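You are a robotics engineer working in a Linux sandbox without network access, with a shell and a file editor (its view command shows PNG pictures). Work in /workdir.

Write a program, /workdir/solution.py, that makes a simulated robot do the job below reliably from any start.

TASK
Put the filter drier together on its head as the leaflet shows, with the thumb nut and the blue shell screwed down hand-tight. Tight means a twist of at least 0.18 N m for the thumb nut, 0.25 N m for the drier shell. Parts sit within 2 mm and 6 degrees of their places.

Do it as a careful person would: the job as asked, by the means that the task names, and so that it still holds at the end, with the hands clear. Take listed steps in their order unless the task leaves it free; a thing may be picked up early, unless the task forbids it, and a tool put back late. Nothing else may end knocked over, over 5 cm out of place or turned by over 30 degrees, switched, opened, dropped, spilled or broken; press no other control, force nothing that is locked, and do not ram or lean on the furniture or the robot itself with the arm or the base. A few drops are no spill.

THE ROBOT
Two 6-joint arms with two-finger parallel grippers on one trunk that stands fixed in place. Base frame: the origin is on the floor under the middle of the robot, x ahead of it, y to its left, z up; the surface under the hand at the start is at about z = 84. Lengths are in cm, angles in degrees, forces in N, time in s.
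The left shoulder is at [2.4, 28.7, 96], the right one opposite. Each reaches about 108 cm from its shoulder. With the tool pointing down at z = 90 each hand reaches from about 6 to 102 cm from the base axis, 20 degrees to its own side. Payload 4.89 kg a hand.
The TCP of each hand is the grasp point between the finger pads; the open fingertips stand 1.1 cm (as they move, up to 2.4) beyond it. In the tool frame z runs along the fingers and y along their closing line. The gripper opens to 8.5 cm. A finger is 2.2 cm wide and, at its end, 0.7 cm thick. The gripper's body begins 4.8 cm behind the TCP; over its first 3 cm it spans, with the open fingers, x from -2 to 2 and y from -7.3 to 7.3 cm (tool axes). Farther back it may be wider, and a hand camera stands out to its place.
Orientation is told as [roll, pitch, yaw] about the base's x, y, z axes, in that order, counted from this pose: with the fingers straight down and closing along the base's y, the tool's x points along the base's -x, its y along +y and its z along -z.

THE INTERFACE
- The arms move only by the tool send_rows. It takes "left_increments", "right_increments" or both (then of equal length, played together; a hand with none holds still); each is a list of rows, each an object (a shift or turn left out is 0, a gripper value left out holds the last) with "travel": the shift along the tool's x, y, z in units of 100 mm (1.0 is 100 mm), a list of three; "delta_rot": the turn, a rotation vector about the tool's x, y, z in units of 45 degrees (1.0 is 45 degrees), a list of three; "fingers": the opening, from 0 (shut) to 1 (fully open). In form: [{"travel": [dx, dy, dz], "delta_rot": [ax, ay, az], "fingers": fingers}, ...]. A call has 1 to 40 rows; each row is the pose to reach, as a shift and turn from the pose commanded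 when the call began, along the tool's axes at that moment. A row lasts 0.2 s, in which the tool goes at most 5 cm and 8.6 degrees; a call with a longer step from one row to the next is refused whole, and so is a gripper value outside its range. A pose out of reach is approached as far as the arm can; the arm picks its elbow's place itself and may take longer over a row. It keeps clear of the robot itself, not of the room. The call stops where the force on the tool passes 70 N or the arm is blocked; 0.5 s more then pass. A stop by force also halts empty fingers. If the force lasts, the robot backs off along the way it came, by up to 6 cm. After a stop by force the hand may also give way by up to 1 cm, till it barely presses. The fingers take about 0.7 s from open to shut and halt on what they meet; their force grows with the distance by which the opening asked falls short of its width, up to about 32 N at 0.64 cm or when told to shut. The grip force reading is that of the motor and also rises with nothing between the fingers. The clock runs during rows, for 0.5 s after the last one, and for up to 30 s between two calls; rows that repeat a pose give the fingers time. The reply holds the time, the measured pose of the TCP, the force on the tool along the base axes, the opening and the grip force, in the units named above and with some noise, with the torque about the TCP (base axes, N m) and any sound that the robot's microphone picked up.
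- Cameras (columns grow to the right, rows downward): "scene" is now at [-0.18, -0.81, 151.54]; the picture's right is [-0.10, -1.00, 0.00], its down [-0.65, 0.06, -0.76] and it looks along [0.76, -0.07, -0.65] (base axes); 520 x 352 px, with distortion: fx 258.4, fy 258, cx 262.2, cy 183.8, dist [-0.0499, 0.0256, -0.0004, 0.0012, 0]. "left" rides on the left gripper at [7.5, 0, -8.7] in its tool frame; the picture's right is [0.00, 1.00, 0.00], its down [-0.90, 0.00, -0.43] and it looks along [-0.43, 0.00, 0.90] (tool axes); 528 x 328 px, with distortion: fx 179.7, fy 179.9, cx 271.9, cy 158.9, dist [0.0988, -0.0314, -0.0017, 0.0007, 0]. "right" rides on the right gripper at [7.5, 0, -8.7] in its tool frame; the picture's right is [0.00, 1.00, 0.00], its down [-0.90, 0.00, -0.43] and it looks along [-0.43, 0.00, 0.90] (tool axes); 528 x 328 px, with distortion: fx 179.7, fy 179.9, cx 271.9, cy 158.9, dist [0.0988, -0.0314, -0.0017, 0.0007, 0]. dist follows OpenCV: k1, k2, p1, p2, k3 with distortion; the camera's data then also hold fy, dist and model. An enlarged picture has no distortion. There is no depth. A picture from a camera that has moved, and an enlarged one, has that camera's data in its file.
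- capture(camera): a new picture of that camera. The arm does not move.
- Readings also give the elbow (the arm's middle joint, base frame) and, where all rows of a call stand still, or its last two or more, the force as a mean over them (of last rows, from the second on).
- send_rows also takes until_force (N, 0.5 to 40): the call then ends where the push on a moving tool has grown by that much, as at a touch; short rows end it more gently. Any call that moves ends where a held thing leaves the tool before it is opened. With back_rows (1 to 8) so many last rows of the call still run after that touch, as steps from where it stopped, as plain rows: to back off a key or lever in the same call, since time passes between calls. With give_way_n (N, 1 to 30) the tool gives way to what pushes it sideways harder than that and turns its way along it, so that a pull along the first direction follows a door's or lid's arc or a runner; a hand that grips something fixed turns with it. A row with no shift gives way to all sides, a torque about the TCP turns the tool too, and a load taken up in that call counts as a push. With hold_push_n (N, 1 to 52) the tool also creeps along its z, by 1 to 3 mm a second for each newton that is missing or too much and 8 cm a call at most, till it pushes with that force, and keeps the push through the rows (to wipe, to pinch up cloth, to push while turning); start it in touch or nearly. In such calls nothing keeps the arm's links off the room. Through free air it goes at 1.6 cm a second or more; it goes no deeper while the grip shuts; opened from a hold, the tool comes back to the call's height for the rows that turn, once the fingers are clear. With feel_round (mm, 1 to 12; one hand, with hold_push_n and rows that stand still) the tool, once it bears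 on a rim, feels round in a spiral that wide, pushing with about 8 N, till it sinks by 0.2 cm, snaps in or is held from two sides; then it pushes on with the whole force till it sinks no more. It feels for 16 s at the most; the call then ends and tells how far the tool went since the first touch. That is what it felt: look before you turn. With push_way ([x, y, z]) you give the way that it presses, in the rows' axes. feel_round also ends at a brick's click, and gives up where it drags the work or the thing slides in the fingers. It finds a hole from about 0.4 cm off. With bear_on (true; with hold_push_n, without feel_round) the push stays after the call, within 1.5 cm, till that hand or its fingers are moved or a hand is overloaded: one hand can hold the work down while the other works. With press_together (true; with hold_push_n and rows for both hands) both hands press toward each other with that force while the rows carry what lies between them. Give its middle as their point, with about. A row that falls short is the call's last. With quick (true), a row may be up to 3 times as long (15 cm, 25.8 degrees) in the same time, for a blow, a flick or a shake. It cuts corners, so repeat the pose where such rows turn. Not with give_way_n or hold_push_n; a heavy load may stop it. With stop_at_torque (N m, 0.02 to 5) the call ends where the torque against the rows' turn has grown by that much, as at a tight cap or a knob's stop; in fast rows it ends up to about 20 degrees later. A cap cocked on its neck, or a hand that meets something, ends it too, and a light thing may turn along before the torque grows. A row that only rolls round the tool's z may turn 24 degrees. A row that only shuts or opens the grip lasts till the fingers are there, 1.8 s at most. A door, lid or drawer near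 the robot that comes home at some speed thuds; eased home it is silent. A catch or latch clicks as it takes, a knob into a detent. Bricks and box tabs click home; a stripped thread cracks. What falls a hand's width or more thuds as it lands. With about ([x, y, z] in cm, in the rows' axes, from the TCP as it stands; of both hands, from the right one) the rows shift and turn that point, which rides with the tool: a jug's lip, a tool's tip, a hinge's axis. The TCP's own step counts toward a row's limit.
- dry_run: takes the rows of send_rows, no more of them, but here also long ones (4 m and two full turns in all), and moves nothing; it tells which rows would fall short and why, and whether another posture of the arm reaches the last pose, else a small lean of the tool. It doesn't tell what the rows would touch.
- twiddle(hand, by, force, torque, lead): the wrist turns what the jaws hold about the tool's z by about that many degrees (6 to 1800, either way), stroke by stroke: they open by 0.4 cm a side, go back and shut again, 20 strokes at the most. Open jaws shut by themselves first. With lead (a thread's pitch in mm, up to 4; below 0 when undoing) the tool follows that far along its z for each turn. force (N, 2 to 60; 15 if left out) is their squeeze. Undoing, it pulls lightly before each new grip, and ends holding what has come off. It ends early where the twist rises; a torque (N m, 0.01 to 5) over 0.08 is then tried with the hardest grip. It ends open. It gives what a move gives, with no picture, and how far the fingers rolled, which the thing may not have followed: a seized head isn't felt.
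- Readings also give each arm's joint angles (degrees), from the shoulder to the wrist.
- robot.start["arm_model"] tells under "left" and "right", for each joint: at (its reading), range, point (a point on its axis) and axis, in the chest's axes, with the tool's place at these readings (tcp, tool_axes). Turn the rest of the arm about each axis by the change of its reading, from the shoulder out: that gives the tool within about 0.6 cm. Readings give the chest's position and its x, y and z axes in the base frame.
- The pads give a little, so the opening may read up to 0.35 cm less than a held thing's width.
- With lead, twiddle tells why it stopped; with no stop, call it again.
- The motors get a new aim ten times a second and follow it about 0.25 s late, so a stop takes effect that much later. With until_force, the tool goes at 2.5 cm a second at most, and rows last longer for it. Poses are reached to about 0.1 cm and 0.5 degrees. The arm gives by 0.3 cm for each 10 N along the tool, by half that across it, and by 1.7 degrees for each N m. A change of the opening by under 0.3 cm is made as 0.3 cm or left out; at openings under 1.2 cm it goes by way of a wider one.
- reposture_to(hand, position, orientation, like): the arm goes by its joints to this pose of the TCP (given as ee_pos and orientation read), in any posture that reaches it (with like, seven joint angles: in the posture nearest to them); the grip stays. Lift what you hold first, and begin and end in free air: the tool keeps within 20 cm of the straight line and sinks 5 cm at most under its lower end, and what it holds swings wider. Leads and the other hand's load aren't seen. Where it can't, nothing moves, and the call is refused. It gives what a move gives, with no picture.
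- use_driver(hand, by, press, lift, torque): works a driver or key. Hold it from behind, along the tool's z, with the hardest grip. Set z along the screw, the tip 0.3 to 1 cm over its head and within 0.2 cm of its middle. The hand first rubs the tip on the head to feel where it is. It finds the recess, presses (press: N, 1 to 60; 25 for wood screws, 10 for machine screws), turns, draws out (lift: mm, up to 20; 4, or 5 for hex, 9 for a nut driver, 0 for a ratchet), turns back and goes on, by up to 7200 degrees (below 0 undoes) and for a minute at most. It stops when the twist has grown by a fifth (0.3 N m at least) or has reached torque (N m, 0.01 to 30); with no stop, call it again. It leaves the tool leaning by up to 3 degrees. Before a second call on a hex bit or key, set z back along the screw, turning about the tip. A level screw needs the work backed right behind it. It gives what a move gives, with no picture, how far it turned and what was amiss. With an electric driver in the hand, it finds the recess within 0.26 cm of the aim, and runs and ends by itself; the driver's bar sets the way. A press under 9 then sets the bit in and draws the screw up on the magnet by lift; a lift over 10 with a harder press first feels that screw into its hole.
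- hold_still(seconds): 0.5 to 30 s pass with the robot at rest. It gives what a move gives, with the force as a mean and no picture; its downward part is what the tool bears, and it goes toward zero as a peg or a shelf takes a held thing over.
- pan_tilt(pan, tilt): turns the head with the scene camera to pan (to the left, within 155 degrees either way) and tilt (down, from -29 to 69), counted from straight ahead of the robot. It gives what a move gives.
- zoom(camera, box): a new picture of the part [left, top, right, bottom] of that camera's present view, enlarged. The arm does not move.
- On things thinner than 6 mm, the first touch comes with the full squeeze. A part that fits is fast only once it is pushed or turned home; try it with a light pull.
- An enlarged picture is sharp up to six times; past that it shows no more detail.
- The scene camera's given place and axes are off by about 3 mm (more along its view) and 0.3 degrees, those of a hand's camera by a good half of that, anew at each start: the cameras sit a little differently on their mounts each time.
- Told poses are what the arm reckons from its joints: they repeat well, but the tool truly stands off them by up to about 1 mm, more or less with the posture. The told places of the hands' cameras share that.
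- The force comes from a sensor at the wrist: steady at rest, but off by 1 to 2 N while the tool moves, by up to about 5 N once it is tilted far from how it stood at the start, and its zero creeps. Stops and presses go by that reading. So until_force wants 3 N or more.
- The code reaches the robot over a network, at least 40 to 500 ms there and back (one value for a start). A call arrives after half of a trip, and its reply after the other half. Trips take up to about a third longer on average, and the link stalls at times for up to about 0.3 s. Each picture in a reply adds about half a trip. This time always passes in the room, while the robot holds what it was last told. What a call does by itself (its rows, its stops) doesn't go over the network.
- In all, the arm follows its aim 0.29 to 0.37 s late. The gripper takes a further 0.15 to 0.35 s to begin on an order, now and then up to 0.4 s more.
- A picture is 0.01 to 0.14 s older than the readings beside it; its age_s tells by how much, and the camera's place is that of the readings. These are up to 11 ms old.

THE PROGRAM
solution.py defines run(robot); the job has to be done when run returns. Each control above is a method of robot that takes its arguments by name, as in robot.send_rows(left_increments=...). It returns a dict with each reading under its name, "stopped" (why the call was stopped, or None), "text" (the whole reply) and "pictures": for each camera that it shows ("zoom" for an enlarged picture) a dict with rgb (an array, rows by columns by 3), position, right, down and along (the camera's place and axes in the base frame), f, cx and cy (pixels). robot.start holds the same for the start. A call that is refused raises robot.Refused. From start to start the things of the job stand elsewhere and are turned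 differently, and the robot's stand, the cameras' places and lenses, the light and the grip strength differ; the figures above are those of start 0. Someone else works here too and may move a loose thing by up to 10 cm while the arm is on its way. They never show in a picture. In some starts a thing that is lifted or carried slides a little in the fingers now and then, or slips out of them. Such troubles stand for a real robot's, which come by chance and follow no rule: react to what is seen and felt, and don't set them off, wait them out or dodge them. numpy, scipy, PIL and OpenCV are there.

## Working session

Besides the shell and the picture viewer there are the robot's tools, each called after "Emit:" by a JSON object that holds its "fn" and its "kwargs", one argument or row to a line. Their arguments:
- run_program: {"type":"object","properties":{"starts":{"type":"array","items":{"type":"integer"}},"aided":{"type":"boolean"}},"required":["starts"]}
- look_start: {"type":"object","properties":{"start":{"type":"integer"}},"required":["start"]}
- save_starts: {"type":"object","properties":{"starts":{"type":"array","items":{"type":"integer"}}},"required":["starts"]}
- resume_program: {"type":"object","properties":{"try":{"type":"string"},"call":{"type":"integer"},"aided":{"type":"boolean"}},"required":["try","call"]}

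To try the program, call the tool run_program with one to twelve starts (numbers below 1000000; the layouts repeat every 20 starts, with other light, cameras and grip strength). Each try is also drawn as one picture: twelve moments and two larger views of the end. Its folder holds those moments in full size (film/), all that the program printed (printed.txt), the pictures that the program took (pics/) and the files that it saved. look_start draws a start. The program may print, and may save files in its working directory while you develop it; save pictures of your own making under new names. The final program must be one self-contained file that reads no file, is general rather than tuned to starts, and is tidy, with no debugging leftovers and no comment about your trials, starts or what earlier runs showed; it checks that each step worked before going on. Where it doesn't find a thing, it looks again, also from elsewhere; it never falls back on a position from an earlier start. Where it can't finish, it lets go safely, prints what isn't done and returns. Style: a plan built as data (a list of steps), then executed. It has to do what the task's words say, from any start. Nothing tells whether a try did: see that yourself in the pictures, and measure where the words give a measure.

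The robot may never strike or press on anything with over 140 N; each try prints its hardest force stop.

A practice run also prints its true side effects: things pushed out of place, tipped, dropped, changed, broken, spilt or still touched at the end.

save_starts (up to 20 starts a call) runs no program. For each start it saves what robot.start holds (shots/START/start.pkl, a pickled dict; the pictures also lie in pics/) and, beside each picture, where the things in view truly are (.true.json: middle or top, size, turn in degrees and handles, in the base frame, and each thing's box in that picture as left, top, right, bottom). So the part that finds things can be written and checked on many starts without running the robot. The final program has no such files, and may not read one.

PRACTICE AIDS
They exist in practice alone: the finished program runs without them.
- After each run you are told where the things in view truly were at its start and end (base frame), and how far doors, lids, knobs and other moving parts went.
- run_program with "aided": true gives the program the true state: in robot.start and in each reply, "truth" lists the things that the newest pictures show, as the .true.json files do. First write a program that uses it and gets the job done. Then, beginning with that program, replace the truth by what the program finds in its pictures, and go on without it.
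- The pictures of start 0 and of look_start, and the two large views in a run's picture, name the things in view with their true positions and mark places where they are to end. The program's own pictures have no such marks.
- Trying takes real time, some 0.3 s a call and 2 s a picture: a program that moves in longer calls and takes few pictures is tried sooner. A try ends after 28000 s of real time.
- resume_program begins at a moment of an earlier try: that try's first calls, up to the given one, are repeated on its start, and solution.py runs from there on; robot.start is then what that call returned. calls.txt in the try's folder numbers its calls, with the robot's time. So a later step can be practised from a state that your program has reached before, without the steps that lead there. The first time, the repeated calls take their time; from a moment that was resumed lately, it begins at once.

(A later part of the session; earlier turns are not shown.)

View /workdir/v/chk5960.png

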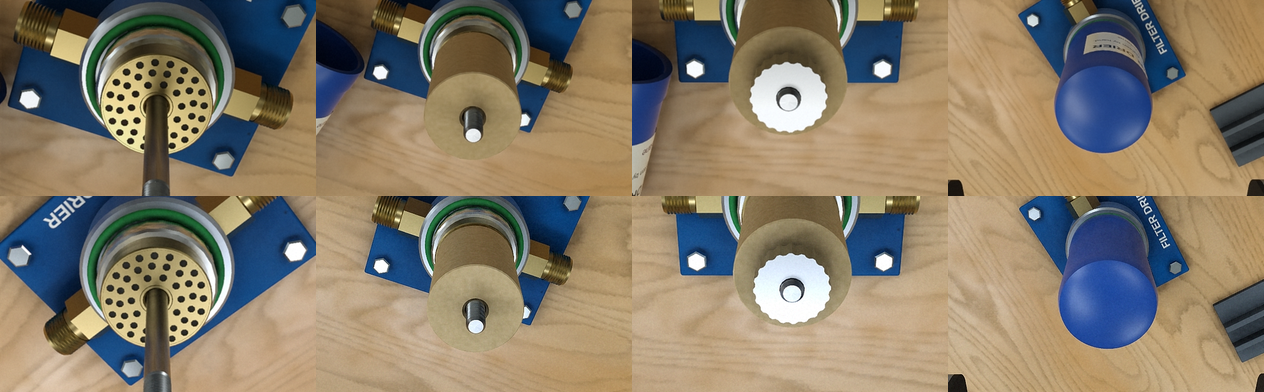

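```bash
cd /workdir && grep -n twiddle runs/043_start56/calls.txt; awk '$1>=205 && $1<=240' runs/043_start56/calls.txt | tr '\n' ';'; echo; sed -n 1,620p solution.py
```

```text
200:200 447.5 s twiddle
201:201 512.9 s twiddle
202:202 579.3 s twiddle
203:203 599.5 s twiddle
267:267 800.5 s twiddle
268:268 824.0 s twiddle
205 604.8 s send_rows;206 606.0 s send_rows;207 607.5 s send_rows;208 614.7 s send_rows;209 616.0 s send_rows;210 619.4 s send_rows;211 621.0 s send_rows;212 628.1 s send_rows;213 629.5 s send_rows;214 632.8 s send_rows;215 634.2 s send_rows;216 638.3 s send_rows;217 639.7 s send_rows;218 641.6 s send_rows;219 643.8 s send_rows;220 645.3 s send_rows;221 645.4 s zoom;222 651.2 s send_rows;223 651.3 s capture;224 651.4 s zoom;225 651.5 s zoom;226 651.6 s zoom;227 651.7 s zoom;228 651.8 s zoom;229 651.9 s zoom;230 658.6 s send_rows;231 658.6 s zoom;232 662.3 s send_rows;233 664.8 s send_rows;234 664.9 s zoom;235 666.3 s send_rows;236 669.4 s send_rows;237 670.6 s send_rows;238 671.8 s send_rows;239 672.9 s send_rows;240 674.5 s send_rows;
"""Assembles the filter drier on its head, in the leaflet's order.

Sealing ring, strainer, desiccant core, thumb nut, shell; nut and shell are screwed down
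hand-tight. Things are found by fitting their known shapes to camera pictures. Grasps and
paths are chosen against a simple model of the arms and the bench. Units: cm, degrees, N.
"""
import re
from copy import copy
from dataclasses import dataclass
from functools import lru_cache, partial
from itertools import product
from operator import attrgetter

import cv2
import numpy as np
from scipy.optimize import least_squares
from scipy.spatial import cKDTree
from scipy.spatial.transform import Rotation
from scipy.stats import qmc

# ---------------------------------------------------------------- the kit

BENCH = 84.0
PLATE_TOP, PLATE_HALF = BENCH + 0.8, (5.0, 6.0)
SHOULDER_TOP, SHOULDER_RADIUS = BENCH + 3.6, 3.3
BOSS_TOP, BOSS_RADIUS = BENCH + 5.0, 2.4
PORT_CIRCLE, PORT_RADIUS = 1.407, 0.28       # the six holes in the boss
ROD_TOP, ROD_RADIUS = BENCH + 13.9, 0.4
STAND_TOP, STAND_HALF = BENCH + 0.3, 3.6    # the stand that the ring lies on
RAIL_TOP, RAIL_SIDES = BENCH + 1.5, (0.9, 1.5)


@dataclass(frozen=True)
class Part:
    name: str
    radius: float
    height: float
    bore: float = 0.0       # radius of its hole
    width: float = 0.0      # opening of the jaws that hold it
    rest: float = 0.0       # height of its middle once it is put on the head
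    home: float = 0.0       # height of its middle when it is fitted
    pitch: float = 0.0      # of its thread, mm
    tight: float = 0.0      # least twist that counts as tight, N m

    def depth(self, axis):
        """How far it reaches down under its middle."""
        return self.radius * np.hypot(axis[0], axis[1]) + self.height / 2 * abs(axis[2])


RING = Part("sealing ring", 2.89, 0.4, 2.5, 0.62, BENCH + 3.8, BENCH + 3.8)
STRAINER = Part("strainer", 2.115, 1.2, 0.48, 4.27, BENCH + 5.6, BENCH + 5.6)
CORE = Part("desiccant core", 2.08, 6.0, 0.465, 4.15, BENCH + 9.2, BENCH + 9.2)
NUT = Part("thumb nut", 1.275, 1.3, 0.405, 2.58, BENCH + 13.6, BENCH + 12.85, 1.25, 0.18)
SHELL = Part("drier shell", 2.875, 10.9, 2.45, 5.76, BENCH + 10.0, BENCH + 9.45, 2.0, 0.25)
PARTS = (RING, STRAINER, CORE, NUT, SHELL)
HEAD = Part("head", 7.0, 0.0)       # these two stay put; their axis is the level way they face
STAND = Part("ring stand", 5.0, 0.0)
PORT = Part("hole in the boss", PORT_RADIUS, 0.0)
RING_CORD = 0.2
SHELL_WALL, SHELL_COLLAR, SHELL_DOME = 2.79, 2.0, 0.6
NUT_HUB_RADIUS, NUT_HUB_HEIGHT = 0.86, 0.4  # under its knurled wheel
ONE_WAY_UP = (NUT, SHELL)


class Setback(Exception):
    """A step went wrong in a way that another attempt may put right."""


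# ---------------------------------------------------------------- geometry

UP = np.array([0.0, 0.0, 1.0])
FINGERS_DOWN = np.diag([-1.0, 1.0, -1.0])
norm = np.linalg.norm


def unit(v):
    return v / np.maximum(norm(v, axis=-1, keepdims=True), 1e-9)


def turn(axis, degrees):
    return Rotation.from_rotvec(unit(np.asarray(axis, float)) * degrees, degrees=True).as_matrix()


def rotation_vector(matrix):
    return Rotation.from_matrix(matrix).as_rotvec(degrees=True)


def angle_between(a, b):
    return np.degrees(np.arccos(np.clip(a @ b, -1, 1)))


def heading(degrees):
    a = np.radians(degrees)
    return np.stack([np.cos(a), np.sin(a), np.zeros_like(a)], -1)


def bearing(v):
    return np.degrees(np.arctan2(v[1], v[0]))


def at_height(point, z):
    return np.array([point[0], point[1], z], float)


def across(axis):
    """Two unit vectors square to the axis and to each other."""
    u = unit(np.cross(axis, UP if abs(axis[2]) < 0.7 else [0.0, 1.0, 0.0]))
    return u, np.cross(axis, u)


def spokes(axis, count):
    """Unit vectors spread evenly round the axis."""
    u, v = across(axis)
    a = np.arange(count)[:, None] * 2 * np.pi / count
    return np.cos(a) * u + np.sin(a) * v


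def swing(a, b):
    """The shortest turn that takes direction a to direction b."""
    pivot = np.cross(a, b)
    return turn(pivot if norm(pivot) > 1e-6 else across(a)[0], angle_between(a, b))


def tool_axes(yaw, tilt=0.0):
    """Tool pointing down, then tilted about its closing line (positive lifts the camera)."""
    return turn(UP, yaw) @ turn([0, 1, 0], tilt) @ FINGERS_DOWN


@dataclass
class Pose:
    p: np.ndarray
    R: np.ndarray

    def point(self, local):
        return self.p + np.asarray(local) @ self.R.T

    def shifted(self, shift):
        return Pose(self.p + shift, self.R)

    def backed(self, distance):
        return self.shifted(-distance * self.R[:, 2])

    def blend(self, other, share):
        spin = Rotation.from_rotvec(share * rotation_vector(self.R.T @ other.R), degrees=True)
        return Pose(self.p + share * (other.p - self.p), self.R @ spin.as_matrix())


@dataclass
class Spot:
    """Where a part is. For a part with one way up, the axis runs from its foot to its top."""
    part: Part
    centre: np.ndarray
    axis: np.ndarray
    score: float = 0.0

    @property
    def lying(self):
        return abs(self.axis[2]) < 0.6

    def into(self, pose):
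        return Spot(self.part, (self.centre - pose.p) @ pose.R, self.axis @ pose.R, self.score)

    def out_of(self, pose):
        return Spot(self.part, pose.point(self.centre), pose.R @ self.axis, self.score)

    def flipped(self):
        return Spot(self.part, self.centre, -self.axis, self.score)

    def resembles(self, other, within):
        return (self.part is other.part and norm(self.centre - other.centre) < within
                and abs(self.axis @ other.axis) > 0.97)

    def drums(self):
        """The cylinders (centre, axis, radius, height) that make up its bulk."""
        if self.part is not HEAD:
            return [] if self.part in (RING, STAND) else [(self.centre, self.axis, self.part.radius, self.part.height)]
        return [(at_height(self.centre, (foot + top) / 2), UP, radius, top - foot) for radius, foot, top in (
            (SHOULDER_RADIUS, PLATE_TOP, SHOULDER_TOP), (BOSS_RADIUS, SHOULDER_TOP, BOSS_TOP),
            (ROD_RADIUS, BOSS_TOP, ROD_TOP))]

    def surface(self, spacing=0.5):
        points, yaw = [drum(*shape, spacing) for shape in self.drums()], bearing(self.axis)
        if self.part is RING:
            points += [self.centre + RING.radius * spokes(self.axis, int(18 / spacing))]
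        elif self.part is HEAD:
            points += [slab(at_height(self.centre, PLATE_TOP + 0.3), yaw, PLATE_HALF),
                       drum(at_height(self.centre, BENCH + 2.2), heading(yaw + 90), 1.1, 12.6)]
        elif self.part is STAND:
            points += [slab(at_height(self.centre, RAIL_TOP), yaw, (STAND_HALF + 0.3, RAIL_SIDES[1])),
                       slab(at_height(self.centre, STAND_TOP), yaw, (STAND_HALF, STAND_HALF))]
        return np.vstack(points)

    def spheres(self):
        """Its bulk as spheres (x, y, z, radius)."""
        points = [drum(centre, axis, max(radius - 0.4, 0), height - 0.8, 0.7)
                  for centre, axis, radius, height in self.drums()]
        return np.insert(np.vstack(points + [np.zeros((0, 3))]), 3, 0.5, axis=1)


def drum(centre, axis, radius, height, spacing=0.5):
    """Points over the surface of a cylinder."""
    def count(length):
        return int(np.ceil(length / spacing)) + 1
    levels = np.linspace(-height / 2, height / 2, count(height))
    circles = [(radius, level) for level in levels]
    circles += product(np.linspace(0, radius, count(radius))[:-1], levels[[0, -1]])
    return np.vstack([centre + level * axis + r * spokes(axis, count(2 * np.pi * r))
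                      for r, level in circles])


def slab(centre, yaw, half, spacing=0.5):
    """Points over a level rectangle."""
    x, y = (np.linspace(-h, h, int(2 * h / spacing) + 2) for h in half)
    return centre + np.array([(a, b, 0.0) for a, b in product(x, y)]) @ turn(UP, yaw).T


# ---------------------------------------------------------------- pictures

class View:
    """A picture with its camera."""

    def __init__(self, picture):
        self.place = np.array(picture["position"], float)
        self.axes = np.array([picture["right"], picture["down"], picture["along"]], float).T
        self.focal = np.array([picture["f"], picture.get("fy") or picture["f"]])
        self.middle = np.array([picture["cx"], picture["cy"]])
        self.dist = picture.get("dist")
        self.rgb = np.asarray(picture["rgb"], np.float32)

    @property
    def size(self):
        return np.array(self.rgb.shape[1::-1])

    def remounted(self, mount):
        """The same picture, its camera shifted and turned along and about its own axes."""
        view = copy(self)
        view.place = self.place + self.axes @ mount[:3]
        view.axes = self.axes @ Rotation.from_rotvec(mount[3:], degrees=True).as_matrix()
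        return view

    def project(self, points):
        local = (points - self.place) @ self.axes
        xy = local[..., :2] / np.maximum(local[..., 2:], 1e-3)
        if self.dist is not None:
            k1, k2, p1, p2, k3 = self.dist
            x, y = xy[..., 0], xy[..., 1]
            r2 = np.minimum(x * x + y * y, 3.0)
            gain = 1 + r2 * (k1 + r2 * (k2 + r2 * k3))
            xy = np.stack([x * gain + 2 * p1 * x * y + p2 * (r2 + 2 * x * x),
                           y * gain + 2 * p2 * x * y + p1 * (r2 + 2 * y * y)], -1)
        return self.middle + self.focal * xy

    def scale(self, point):
        """Pixels to the centimetre at a point."""
        return self.focal[0] / max((point - self.place) @ self.axes[:, 2], 4.0)

    def shows(self, pixels, border=1):
        return np.all((pixels >= border) & (pixels < self.size - 1 - border), -1)

    def paste(self, other):
        """Draws in an enlarged picture that was taken from the same place."""
        gain = self.focal / other.focal
        cv2.warpAffine(other.rgb, np.c_[np.diag(gain), self.middle - gain * other.middle], tuple(self.size),
                       self.rgb, borderMode=cv2.BORDER_TRANSPARENT)

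    def silhouettes(self, spots):
        """A mask of where the picture shows things at the spots."""
        mask = np.zeros(self.rgb.shape[:2], np.uint8)
        for spot in spots:
            cv2.fillConvexPoly(mask, cv2.convexHull(self.project(spot.surface()).astype(np.int32)), 1)
        return mask

    @staticmethod
    def sample(pixels, image):
        flat = np.asarray(pixels, np.float32).reshape(-1, 2)
        rows = np.pad(flat, ((0, -len(flat) % 256), (0, 0))).reshape(-1, 256, 2)
        values = cv2.remap(image, rows, None, cv2.INTER_LINEAR, borderMode=cv2.BORDER_REPLICATE)
        return values.reshape(-1, *image.shape[2:])[:len(flat)].reshape(pixels.shape[:-1] + image.shape[2:])


def stitched(tiles):
    """One picture from enlarged ones that were all taken from the same place."""
    view = copy(tiles[len(tiles) // 2])
    low = np.min([-tile.middle / tile.focal for tile in tiles], 0)
    high = np.max([(tile.size - tile.middle) / tile.focal for tile in tiles], 0)
    view.middle = -low * view.focal
    view.rgb = np.zeros((*((high - low) * view.focal).astype(int)[::-1], 3), np.float32)
    for tile in tiles:
        view.paste(tile)
    return view


class Camera:
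    """The head's camera, or the one on an arm's gripper."""

    def __init__(self, robot, arm=None):
        self.robot, self.arm = robot, arm
        self.name = arm.side if arm else "scene"
        self.mount = np.zeros(6)
        self.last = View(robot.start["pictures"][self.name])
        if arm:
            self.seat = Pose((self.last.place - arm.pose.p) @ arm.pose.R, arm.pose.R.T @ self.last.axes)

    def capture(self):
        self.last = View(self.robot.capture(camera=self.name)["pictures"][self.name])
        return self.last.remounted(self.mount)

    def _enlarge(self, low, high):
        box = [int(round(value)) for value in (*low, *high)]
        return View(self.robot.zoom(camera=self.name, box=box)["pictures"]["zoom"]).remounted(self.mount)

    def _bounds(self, points):
        if self.arm:
            self.last.place, self.last.axes = self.arm.pose.point(self.seat.p), self.arm.pose.R @ self.seat.R
        pixels = self.last.project(points)
        pixels = pixels[self.last.shows(pixels)]
        if not len(pixels):
            raise Setback(f"the place to look at lies outside the {self.name} camera's view")
        return pixels.min(0), pixels.max(0)

    def close_up(self, spot, margin):
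        """An enlarged picture of a part and what lies within `margin` of it."""
        part, size = spot.part, self.last.size
        low, high = self._bounds(drum(spot.centre, spot.axis, part.radius + margin, part.height + margin, 1.0))
        half = np.clip(np.max((high - low) / size), 1 / 6, 1) * size / 2
        middle = np.clip((low + high) / 2, half, size - half)
        return self._enlarge(middle - half, middle + half)

    def panorama(self, points, scale=12.0):
        """A picture of all the points, with about `scale` pixels to the centimetre."""
        low, high = self._bounds(points)
        size = self.last.size
        span = size / np.clip(scale / self.last.scale(points.mean(0)), 1, 6)
        counts = np.ceil(np.maximum(high - low - span, 0) / (0.92 * span)).astype(int) + 1
        starts = [np.linspace(a, max(b - s, a), n) for a, b, s, n in zip(low, high, span, counts)]
        corners = np.minimum(list(product(*starts)), size - span)
        return stitched([self._enlarge(corner, corner + span) for corner in corners])


# ---------------------------------------------------------------- the arms

FULL_OPENING = 8.5
PALM = 4.8      # behind the TCP


def fingertip(opening):
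    """How far the fingertips stand beyond the TCP; the linkage carries them on an arc."""
    return np.sqrt(5.75 ** 2 - (opening / 2 - 0.55) ** 2) - 3.3


def beads(start, end, radius):
    """A rod as a string of spheres (x, y, z, radius)."""
    count = int(norm(np.subtract(end, start)) / (0.9 * radius)) + 2
    return np.c_[np.linspace(start, end, count), np.full(count, radius)]


@lru_cache
def finger_spheres(opening):
    tip, y = fingertip(opening), opening / 2
    rods = [beads([x, s * (y + 0.4), tip - 0.4], [x, s * (y + 0.4), tip - 3.5], 0.4)
            for s, x in product((-1, 1), (-0.7, 0, 0.7))]
    rods += [beads([x, s * (y + 0.7), tip - 1.7], [x, s * (y + 1.0), tip - 3.7], 0.55)
             for s, x in product((-1, 1), (-0.55, 0.55))]
    return np.vstack(rods)


@lru_cache
def gripper_spheres(opening):
    """Linkage, body, camera and connector, without the fingertips."""
    tip, y = fingertip(opening), opening / 2
    rods = [beads([0, 0, -11.5], [0, 0, -20], 4.2), beads([4.5, 0, -12], [7.8, 0, -10], 1.0),
            beads([7.9, 0, -9.4], [8.2, 0, -10.1], 1.8), beads([-5, 0, -9], [-5, 0, -11], 2.2),
            beads([0, -2, -6.9], [0, 2, -6.9], 2.1), beads([0, -2, -9], [0, 2, -9], 2.9)]
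    for s, x in product((-1, 1), (-1, 1)):
        knuckle = [0.6 * x, s * (y + 2.3), tip - 5.1]
        elbow = [0.6 * x, s * (5.4 + 0.25 * y), tip - 9.3 - 0.2 * y]
        rods += [beads([0.6 * x, s * (y + 0.9), tip - 4.3], knuckle, 0.8), beads(knuckle, elbow, 0.85),
                 beads([1.2 * x, s * (y + 0.8), tip - 4.5], [1.2 * x, s * 1.3, -7.6], 0.8)]
    return np.vstack(rods)


def hand_spheres(opening):
    return np.vstack([finger_spheres(opening), gripper_spheres(opening)])


def placed(pose, spheres):
    return np.c_[pose.point(spheres[:, :3]), spheres[:, 3]]


class Linkage:
    """Kinematics of one arm, elbow up. The left arm is the right one's mirror image."""
    JOINTS = [0, 1, 3, 4, 5, 6]

    def __init__(self, start, side):
        model = start["arm_model"][side]
        point, axis = np.array(model["point"]), np.array(model["axis"])
        self.mirror = np.array([1.0, -1.0 if side == "left" else 1.0, 1.0])
        self.base = (np.array(start["chest position"]) + point[0]) * self.mirror
        self.upper = norm(np.cross(point[3] - point[1], axis[1]))
        self.fore = norm(np.cross(point[4] - point[3], axis[1]))
        self.offset = abs((point[5] - point[0]) @ axis[1])
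        self.wrist = abs((point[6] - point[5]) @ axis[5])
        self.tool = abs((np.array(model["tcp"]) - point[5]) @ axis[6])
        self.low, self.high = np.array(model["range"])[self.JOINTS].T
        self.low[[2, 4]] = 10, 15           # keep off the stretched elbow and the straight wrist
        self.high[4] = 165

    def _mirrored(self, pose):
        return Pose(pose.p * self.mirror, pose.R * np.outer(self.mirror, self.mirror))

    def chain(self, q):
        """The tool's pose and the links as spheres."""
        pitch = q[1] + q[2] - q[3]
        out, side = heading(q[0]), heading(q[0] + 90)

        def link(angle, length):
            return length * (np.sin(np.radians(angle)) * out + np.cos(np.radians(angle)) * UP)
        elbow = self.base + link(q[1], self.upper)
        first = elbow + link(q[1] + q[2], self.fore)
        second = first + self.offset * side
        ahead = link(pitch + 90, 1.0)
        third = second + self.wrist * ahead
        R = (Rotation.from_euler("ZYX", [q[0], pitch, 90 - q[4]], degrees=True).as_matrix()
             @ turn(UP, -q[5]) @ FINGERS_DOWN)
        spheres = np.vstack([beads(elbow, first, 4.8), beads(first - 1.5 * side, second, 5.0),
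                             beads(second - 2.5 * ahead, third, 4.8),
                             beads(third - 2.5 * R[:, 2], third + 3 * R[:, 2], 4.8)])
        spheres[:, :3] *= self.mirror
        return self._mirrored(Pose(third + self.tool * R[:, 2], R)), spheres

    def solve(self, pose, margin=4.0):
        """Joint angles for a pose, or None where it is out of reach."""
        pose = self._mirrored(pose)
        x, y, z = pose.p - self.tool * pose.R[:, 2] - self.base
        if np.hypot(x, y) < self.offset + 10:
            return None
        swivel = bearing([x, y]) - np.degrees(np.arcsin(self.offset / np.hypot(x, y)))
        M = turn(UP, -swivel) @ pose.R @ FINGERS_DOWN
        pitch, lean, roll = np.degrees([np.arctan2(M[0, 2], M[2, 2]), np.arcsin(np.clip(-M[1, 2], -1, 1)),
                                        np.arctan2(M[1, 0], M[1, 1])])
        reach = np.sqrt(x * x + y * y - self.offset ** 2) - self.wrist * np.cos(np.radians(pitch))
        rise = z + self.wrist * np.sin(np.radians(pitch))
        cosine = (reach ** 2 + rise ** 2 - self.upper ** 2 - self.fore ** 2) / (2 * self.upper * self.fore)
        if abs(cosine) > 1:
            return None
        bend = np.arccos(cosine)
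        shoulder = np.degrees(np.arctan2(reach, rise) - np.arctan2(self.fore * np.sin(bend),
                                                                   self.upper + self.fore * cosine))
        q = np.array([swivel, shoulder, np.degrees(bend), shoulder + np.degrees(bend) - pitch, 90 - lean, -roll])
        return q if np.all((q > self.low + margin) & (q < self.high - margin)) else None

    def strain(self, q):
        """Zero in a comfortable posture, growing toward the ends of the joints' ranges."""
        room = np.minimum(q - self.low, self.high - q)
        return float(np.sum(np.clip(1 - room / 25, 0, 1) ** 2))


class Arm:
    """One arm with its gripper: keeps the readings and turns poses into rows."""
    MAX_ROWS = 40

    def __init__(self, robot, side):
        self.robot, self.side = robot, side
        self.linkage = Linkage(robot.start, side)
        self.held = None                    # the part in the jaws, in the tool's frame
        self._read(robot.start)
        self.aim = self.pose                # what the arm was last told

    def _read(self, reply):
        def get(name):
            return np.array(reply[f"{self.side}_{name}"], float)
        axes = Rotation.from_euler("xyz", get("orientation"), degrees=True).as_matrix() @ FINGERS_DOWN
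        self.pose = Pose(get("ee_pos"), axes)
        self.joints = get("joint angles")[Linkage.JOINTS]
        self.opening = float(get("opening"))
        self.force, self.moment = get("wrist_force"), get("moment")
        self.reply = reply
        return reply["stopped"]

    def _send(self, rows, **options):
        return self._read(self.robot.send_rows(**{f"{self.side}_increments": rows}, **options))

    def play(self, poses, **options):
        """Goes through the poses, one to a row. Returns why it was stopped, or None."""
        while poses:
            start, rows = self.aim, []
            for pose in poses[:self.MAX_ROWS]:
                spin = rotation_vector(start.R.T @ pose.R)
                if norm(spin) > 150:
                    break
                rows.append({"travel": list((pose.p - start.p) @ start.R / 10), "delta_rot": list(spin / 45)})
            self.aim, poses = poses[len(rows) - 1], poses[len(rows):]
            stopped = self._send(rows, **options)
            if stopped or options.keys() & {"hold_push_n", "give_way_n"} or norm(self.aim.p - self.pose.p) > 1.0:
                straight = norm(rotation_vector(self.aim.R.T @ self.pose.R)) < 1.0
                self.aim = Pose(self.pose.p, self.aim.R if straight else self.pose.R)
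                return stopped
        return None

    def line(self, goal, step=1.5, **options):
        """A straight move of `step` cm to a row."""
        spin = norm(rotation_vector(self.aim.R.T @ goal.R))
        count = int(max(norm(goal.p - self.aim.p) / step, spin / 5)) + 1
        poses = [self.aim.blend(goal, k / count) for k in range(1, count + 1)]
        return self.play(poses + [goal], **options)

    def settle(self, goal, point=(0.0, 0.0, 0.0)):
        """Brings a point of the tool as near to where the goal puts it as the arm can be told."""
        self.line(goal, 1.0)
        for _ in range(2):
            miss = goal.point(point) - self.pose.point(point)
            if norm(miss) < 0.04 or norm(miss) > 0.6:
                break
            self.line(self.aim.shifted(miss))

    def grip(self, opening):
        self._send([{"fingers": float(np.clip(opening / FULL_OPENING, 0, 1))}])

    def holds(self, part):
        return abs(self.opening - part.width) < (0.3 if part is RING else 0.35)

    def rest(self, seconds=0.5):
        self._read(self.robot.hold_still(seconds=seconds))

    def twiddle(self, torque, **options):
        """Turns what stands between the jaws. Returns the twist that ended it, or 0."""
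        stopped = self._read(self.robot.twiddle(hand=self.side, torque=torque, **options)) or ""
        self.aim = self.pose
        if "torque asked for" in stopped:
            return torque
        if told := re.search(r"([\d.]+) N m", stopped):
            return float(told[1])
        if stopped:
            raise Setback(f"the turning was stopped: {stopped}")
        return 0.0


# ---------------------------------------------------------------- outlines
# An outline is a set of curves (..., curve, point, xyz) with weights, as seen from `eye`.
# `t` runs along each curve from -1 to 1; the first four curves border on the background.
# The last curve of a part with one way up is the circle that only its foot has.
# Centres and axes may be whole arrays of guesses.

COARSE, FINE = (np.linspace(-1, 1, 2 * count + 1)[1::2] for count in (11, 41))
PORTS = PORT_CIRCLE * heading(np.arange(30, 390, 60))


def dot(a, b):
    return np.sum(a * b, -1, keepdims=True)


def drum_outline(part, centre, axis, eye, t):
    along = dot(eye - centre, axis)
    radial = eye - centre - along * axis
    u = unit(radial)
    frame = np.stack([u, np.cross(axis, u), axis], -2)
    edge = np.arccos(part.radius / np.maximum(norm(radial, axis=-1, keepdims=True), part.radius))
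    near, half = np.where(along > 0, 1.0, -1.0), part.height / 2
    facing, sided = abs(along) > half + 0.3, edge > 0.1
    low, high = NUT_HUB_HEIGHT * (part is NUT) - half, half - SHELL_DOME * (part is SHELL)

    def wall(level):
        return np.where((part is SHELL) & (level > SHELL_COLLAR - half), SHELL_WALL, part.radius), level
    front, back = (wall(np.clip(side * half, low, high)) for side in (near, -near))
    flank, foot = wall(low + (high - low) * (t + 1) / 2), facing & (near < 0)
    curves = [(*front, np.pi + (np.pi - edge) * t, facing), (*back, edge * t, 0.7), (*flank, edge, sided),
              (*flank, -edge, sided), (*front, edge * t, 1.0)]
    if part is not SHELL:
        curves.append((part.bore, near * half, np.pi * t, 2.0 * facing))
    if part in ONE_WAY_UP:
        curves.append((NUT_HUB_RADIUS if part is NUT else part.bore, -half, np.pi * t, foot))
    shape = along.shape[:-1] + t.shape
    radius, level, angle, weight = (np.stack([np.broadcast_to(value, shape) for value in values], -2)
                                    for values in zip(*curves))
    local = np.stack([radius * np.cos(angle), radius * np.sin(angle), level], -1)
    return centre[..., None, None, :] + local @ frame[..., None, :, :], weight


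def ring_outline(centre, axis, eye, t):
    centre, axis = centre[..., None, None, :], axis[..., None, None, :]
    u = unit(np.cross(axis, eye - centre + [0.01, 0, 0]))
    v = np.cross(axis, u)
    angle = np.pi * (t + np.array([[0], [2]]))[..., None] / 2
    cord = centre + (RING.radius - RING_CORD) * (np.cos(angle) * u + np.sin(angle) * v)
    side = RING_CORD * unit(np.cross(np.cos(angle) * v - np.sin(angle) * u, eye - cord))
    return np.concatenate([cord + side, cord - side], -3), 1.0


def fixture_outline(part, centre, axis, t):
    def circle(radius, z, middle=np.zeros(3)):
        return middle + (z - BENCH) * UP + radius * heading(180 * t)

    def lines(x, y, z):
        return [np.c_[x * t, np.full_like(t, side), np.full_like(t, z - BENCH)] for side in (-y, y)]

    def rectangle(x, y, z):
        return lines(x, y, z) + [line[:, [1, 0, 2]] for line in lines(y, x, z)]

    if part is PORT:
        curves = [circle(PORT_RADIUS, BOSS_TOP)]
    elif part is HEAD:
        curves = rectangle(*PLATE_HALF, PLATE_TOP) + [circle(PORT_RADIUS, BOSS_TOP, port) for port in PORTS]
        curves += [circle(BOSS_RADIUS, BOSS_TOP - 0.1), circle(SHOULDER_RADIUS, SHOULDER_TOP - 0.15)]
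    else:
        curves = rectangle(STAND_HALF, STAND_HALF, STAND_TOP)
        curves += [line for y in RAIL_SIDES for line in lines(STAND_HALF, y, RAIL_TOP)]
    frame = np.stack([axis, np.cross(UP, axis), np.broadcast_to(UP, axis.shape)], -2)
    return centre[..., None, None, :] + np.array(curves) @ frame[..., None, :, :], 1.0


def outline(part, centre, axis, eye, t):
    centre, axis = np.broadcast_arrays(centre, axis)
    if part in PARTS:
        return ring_outline(centre, axis, eye, t) if part is RING else drum_outline(part, centre, axis, eye, t)
    return fixture_outline(part, centre, axis, t)


# ---------------------------------------------------------------- fitting outlines to pictures

CHANNELS = np.array([[1 / 3, 1 / 3, 1 / 3], [2.5, -2.5, 0], [0.5, 0.5, -1]], np.float32)
```

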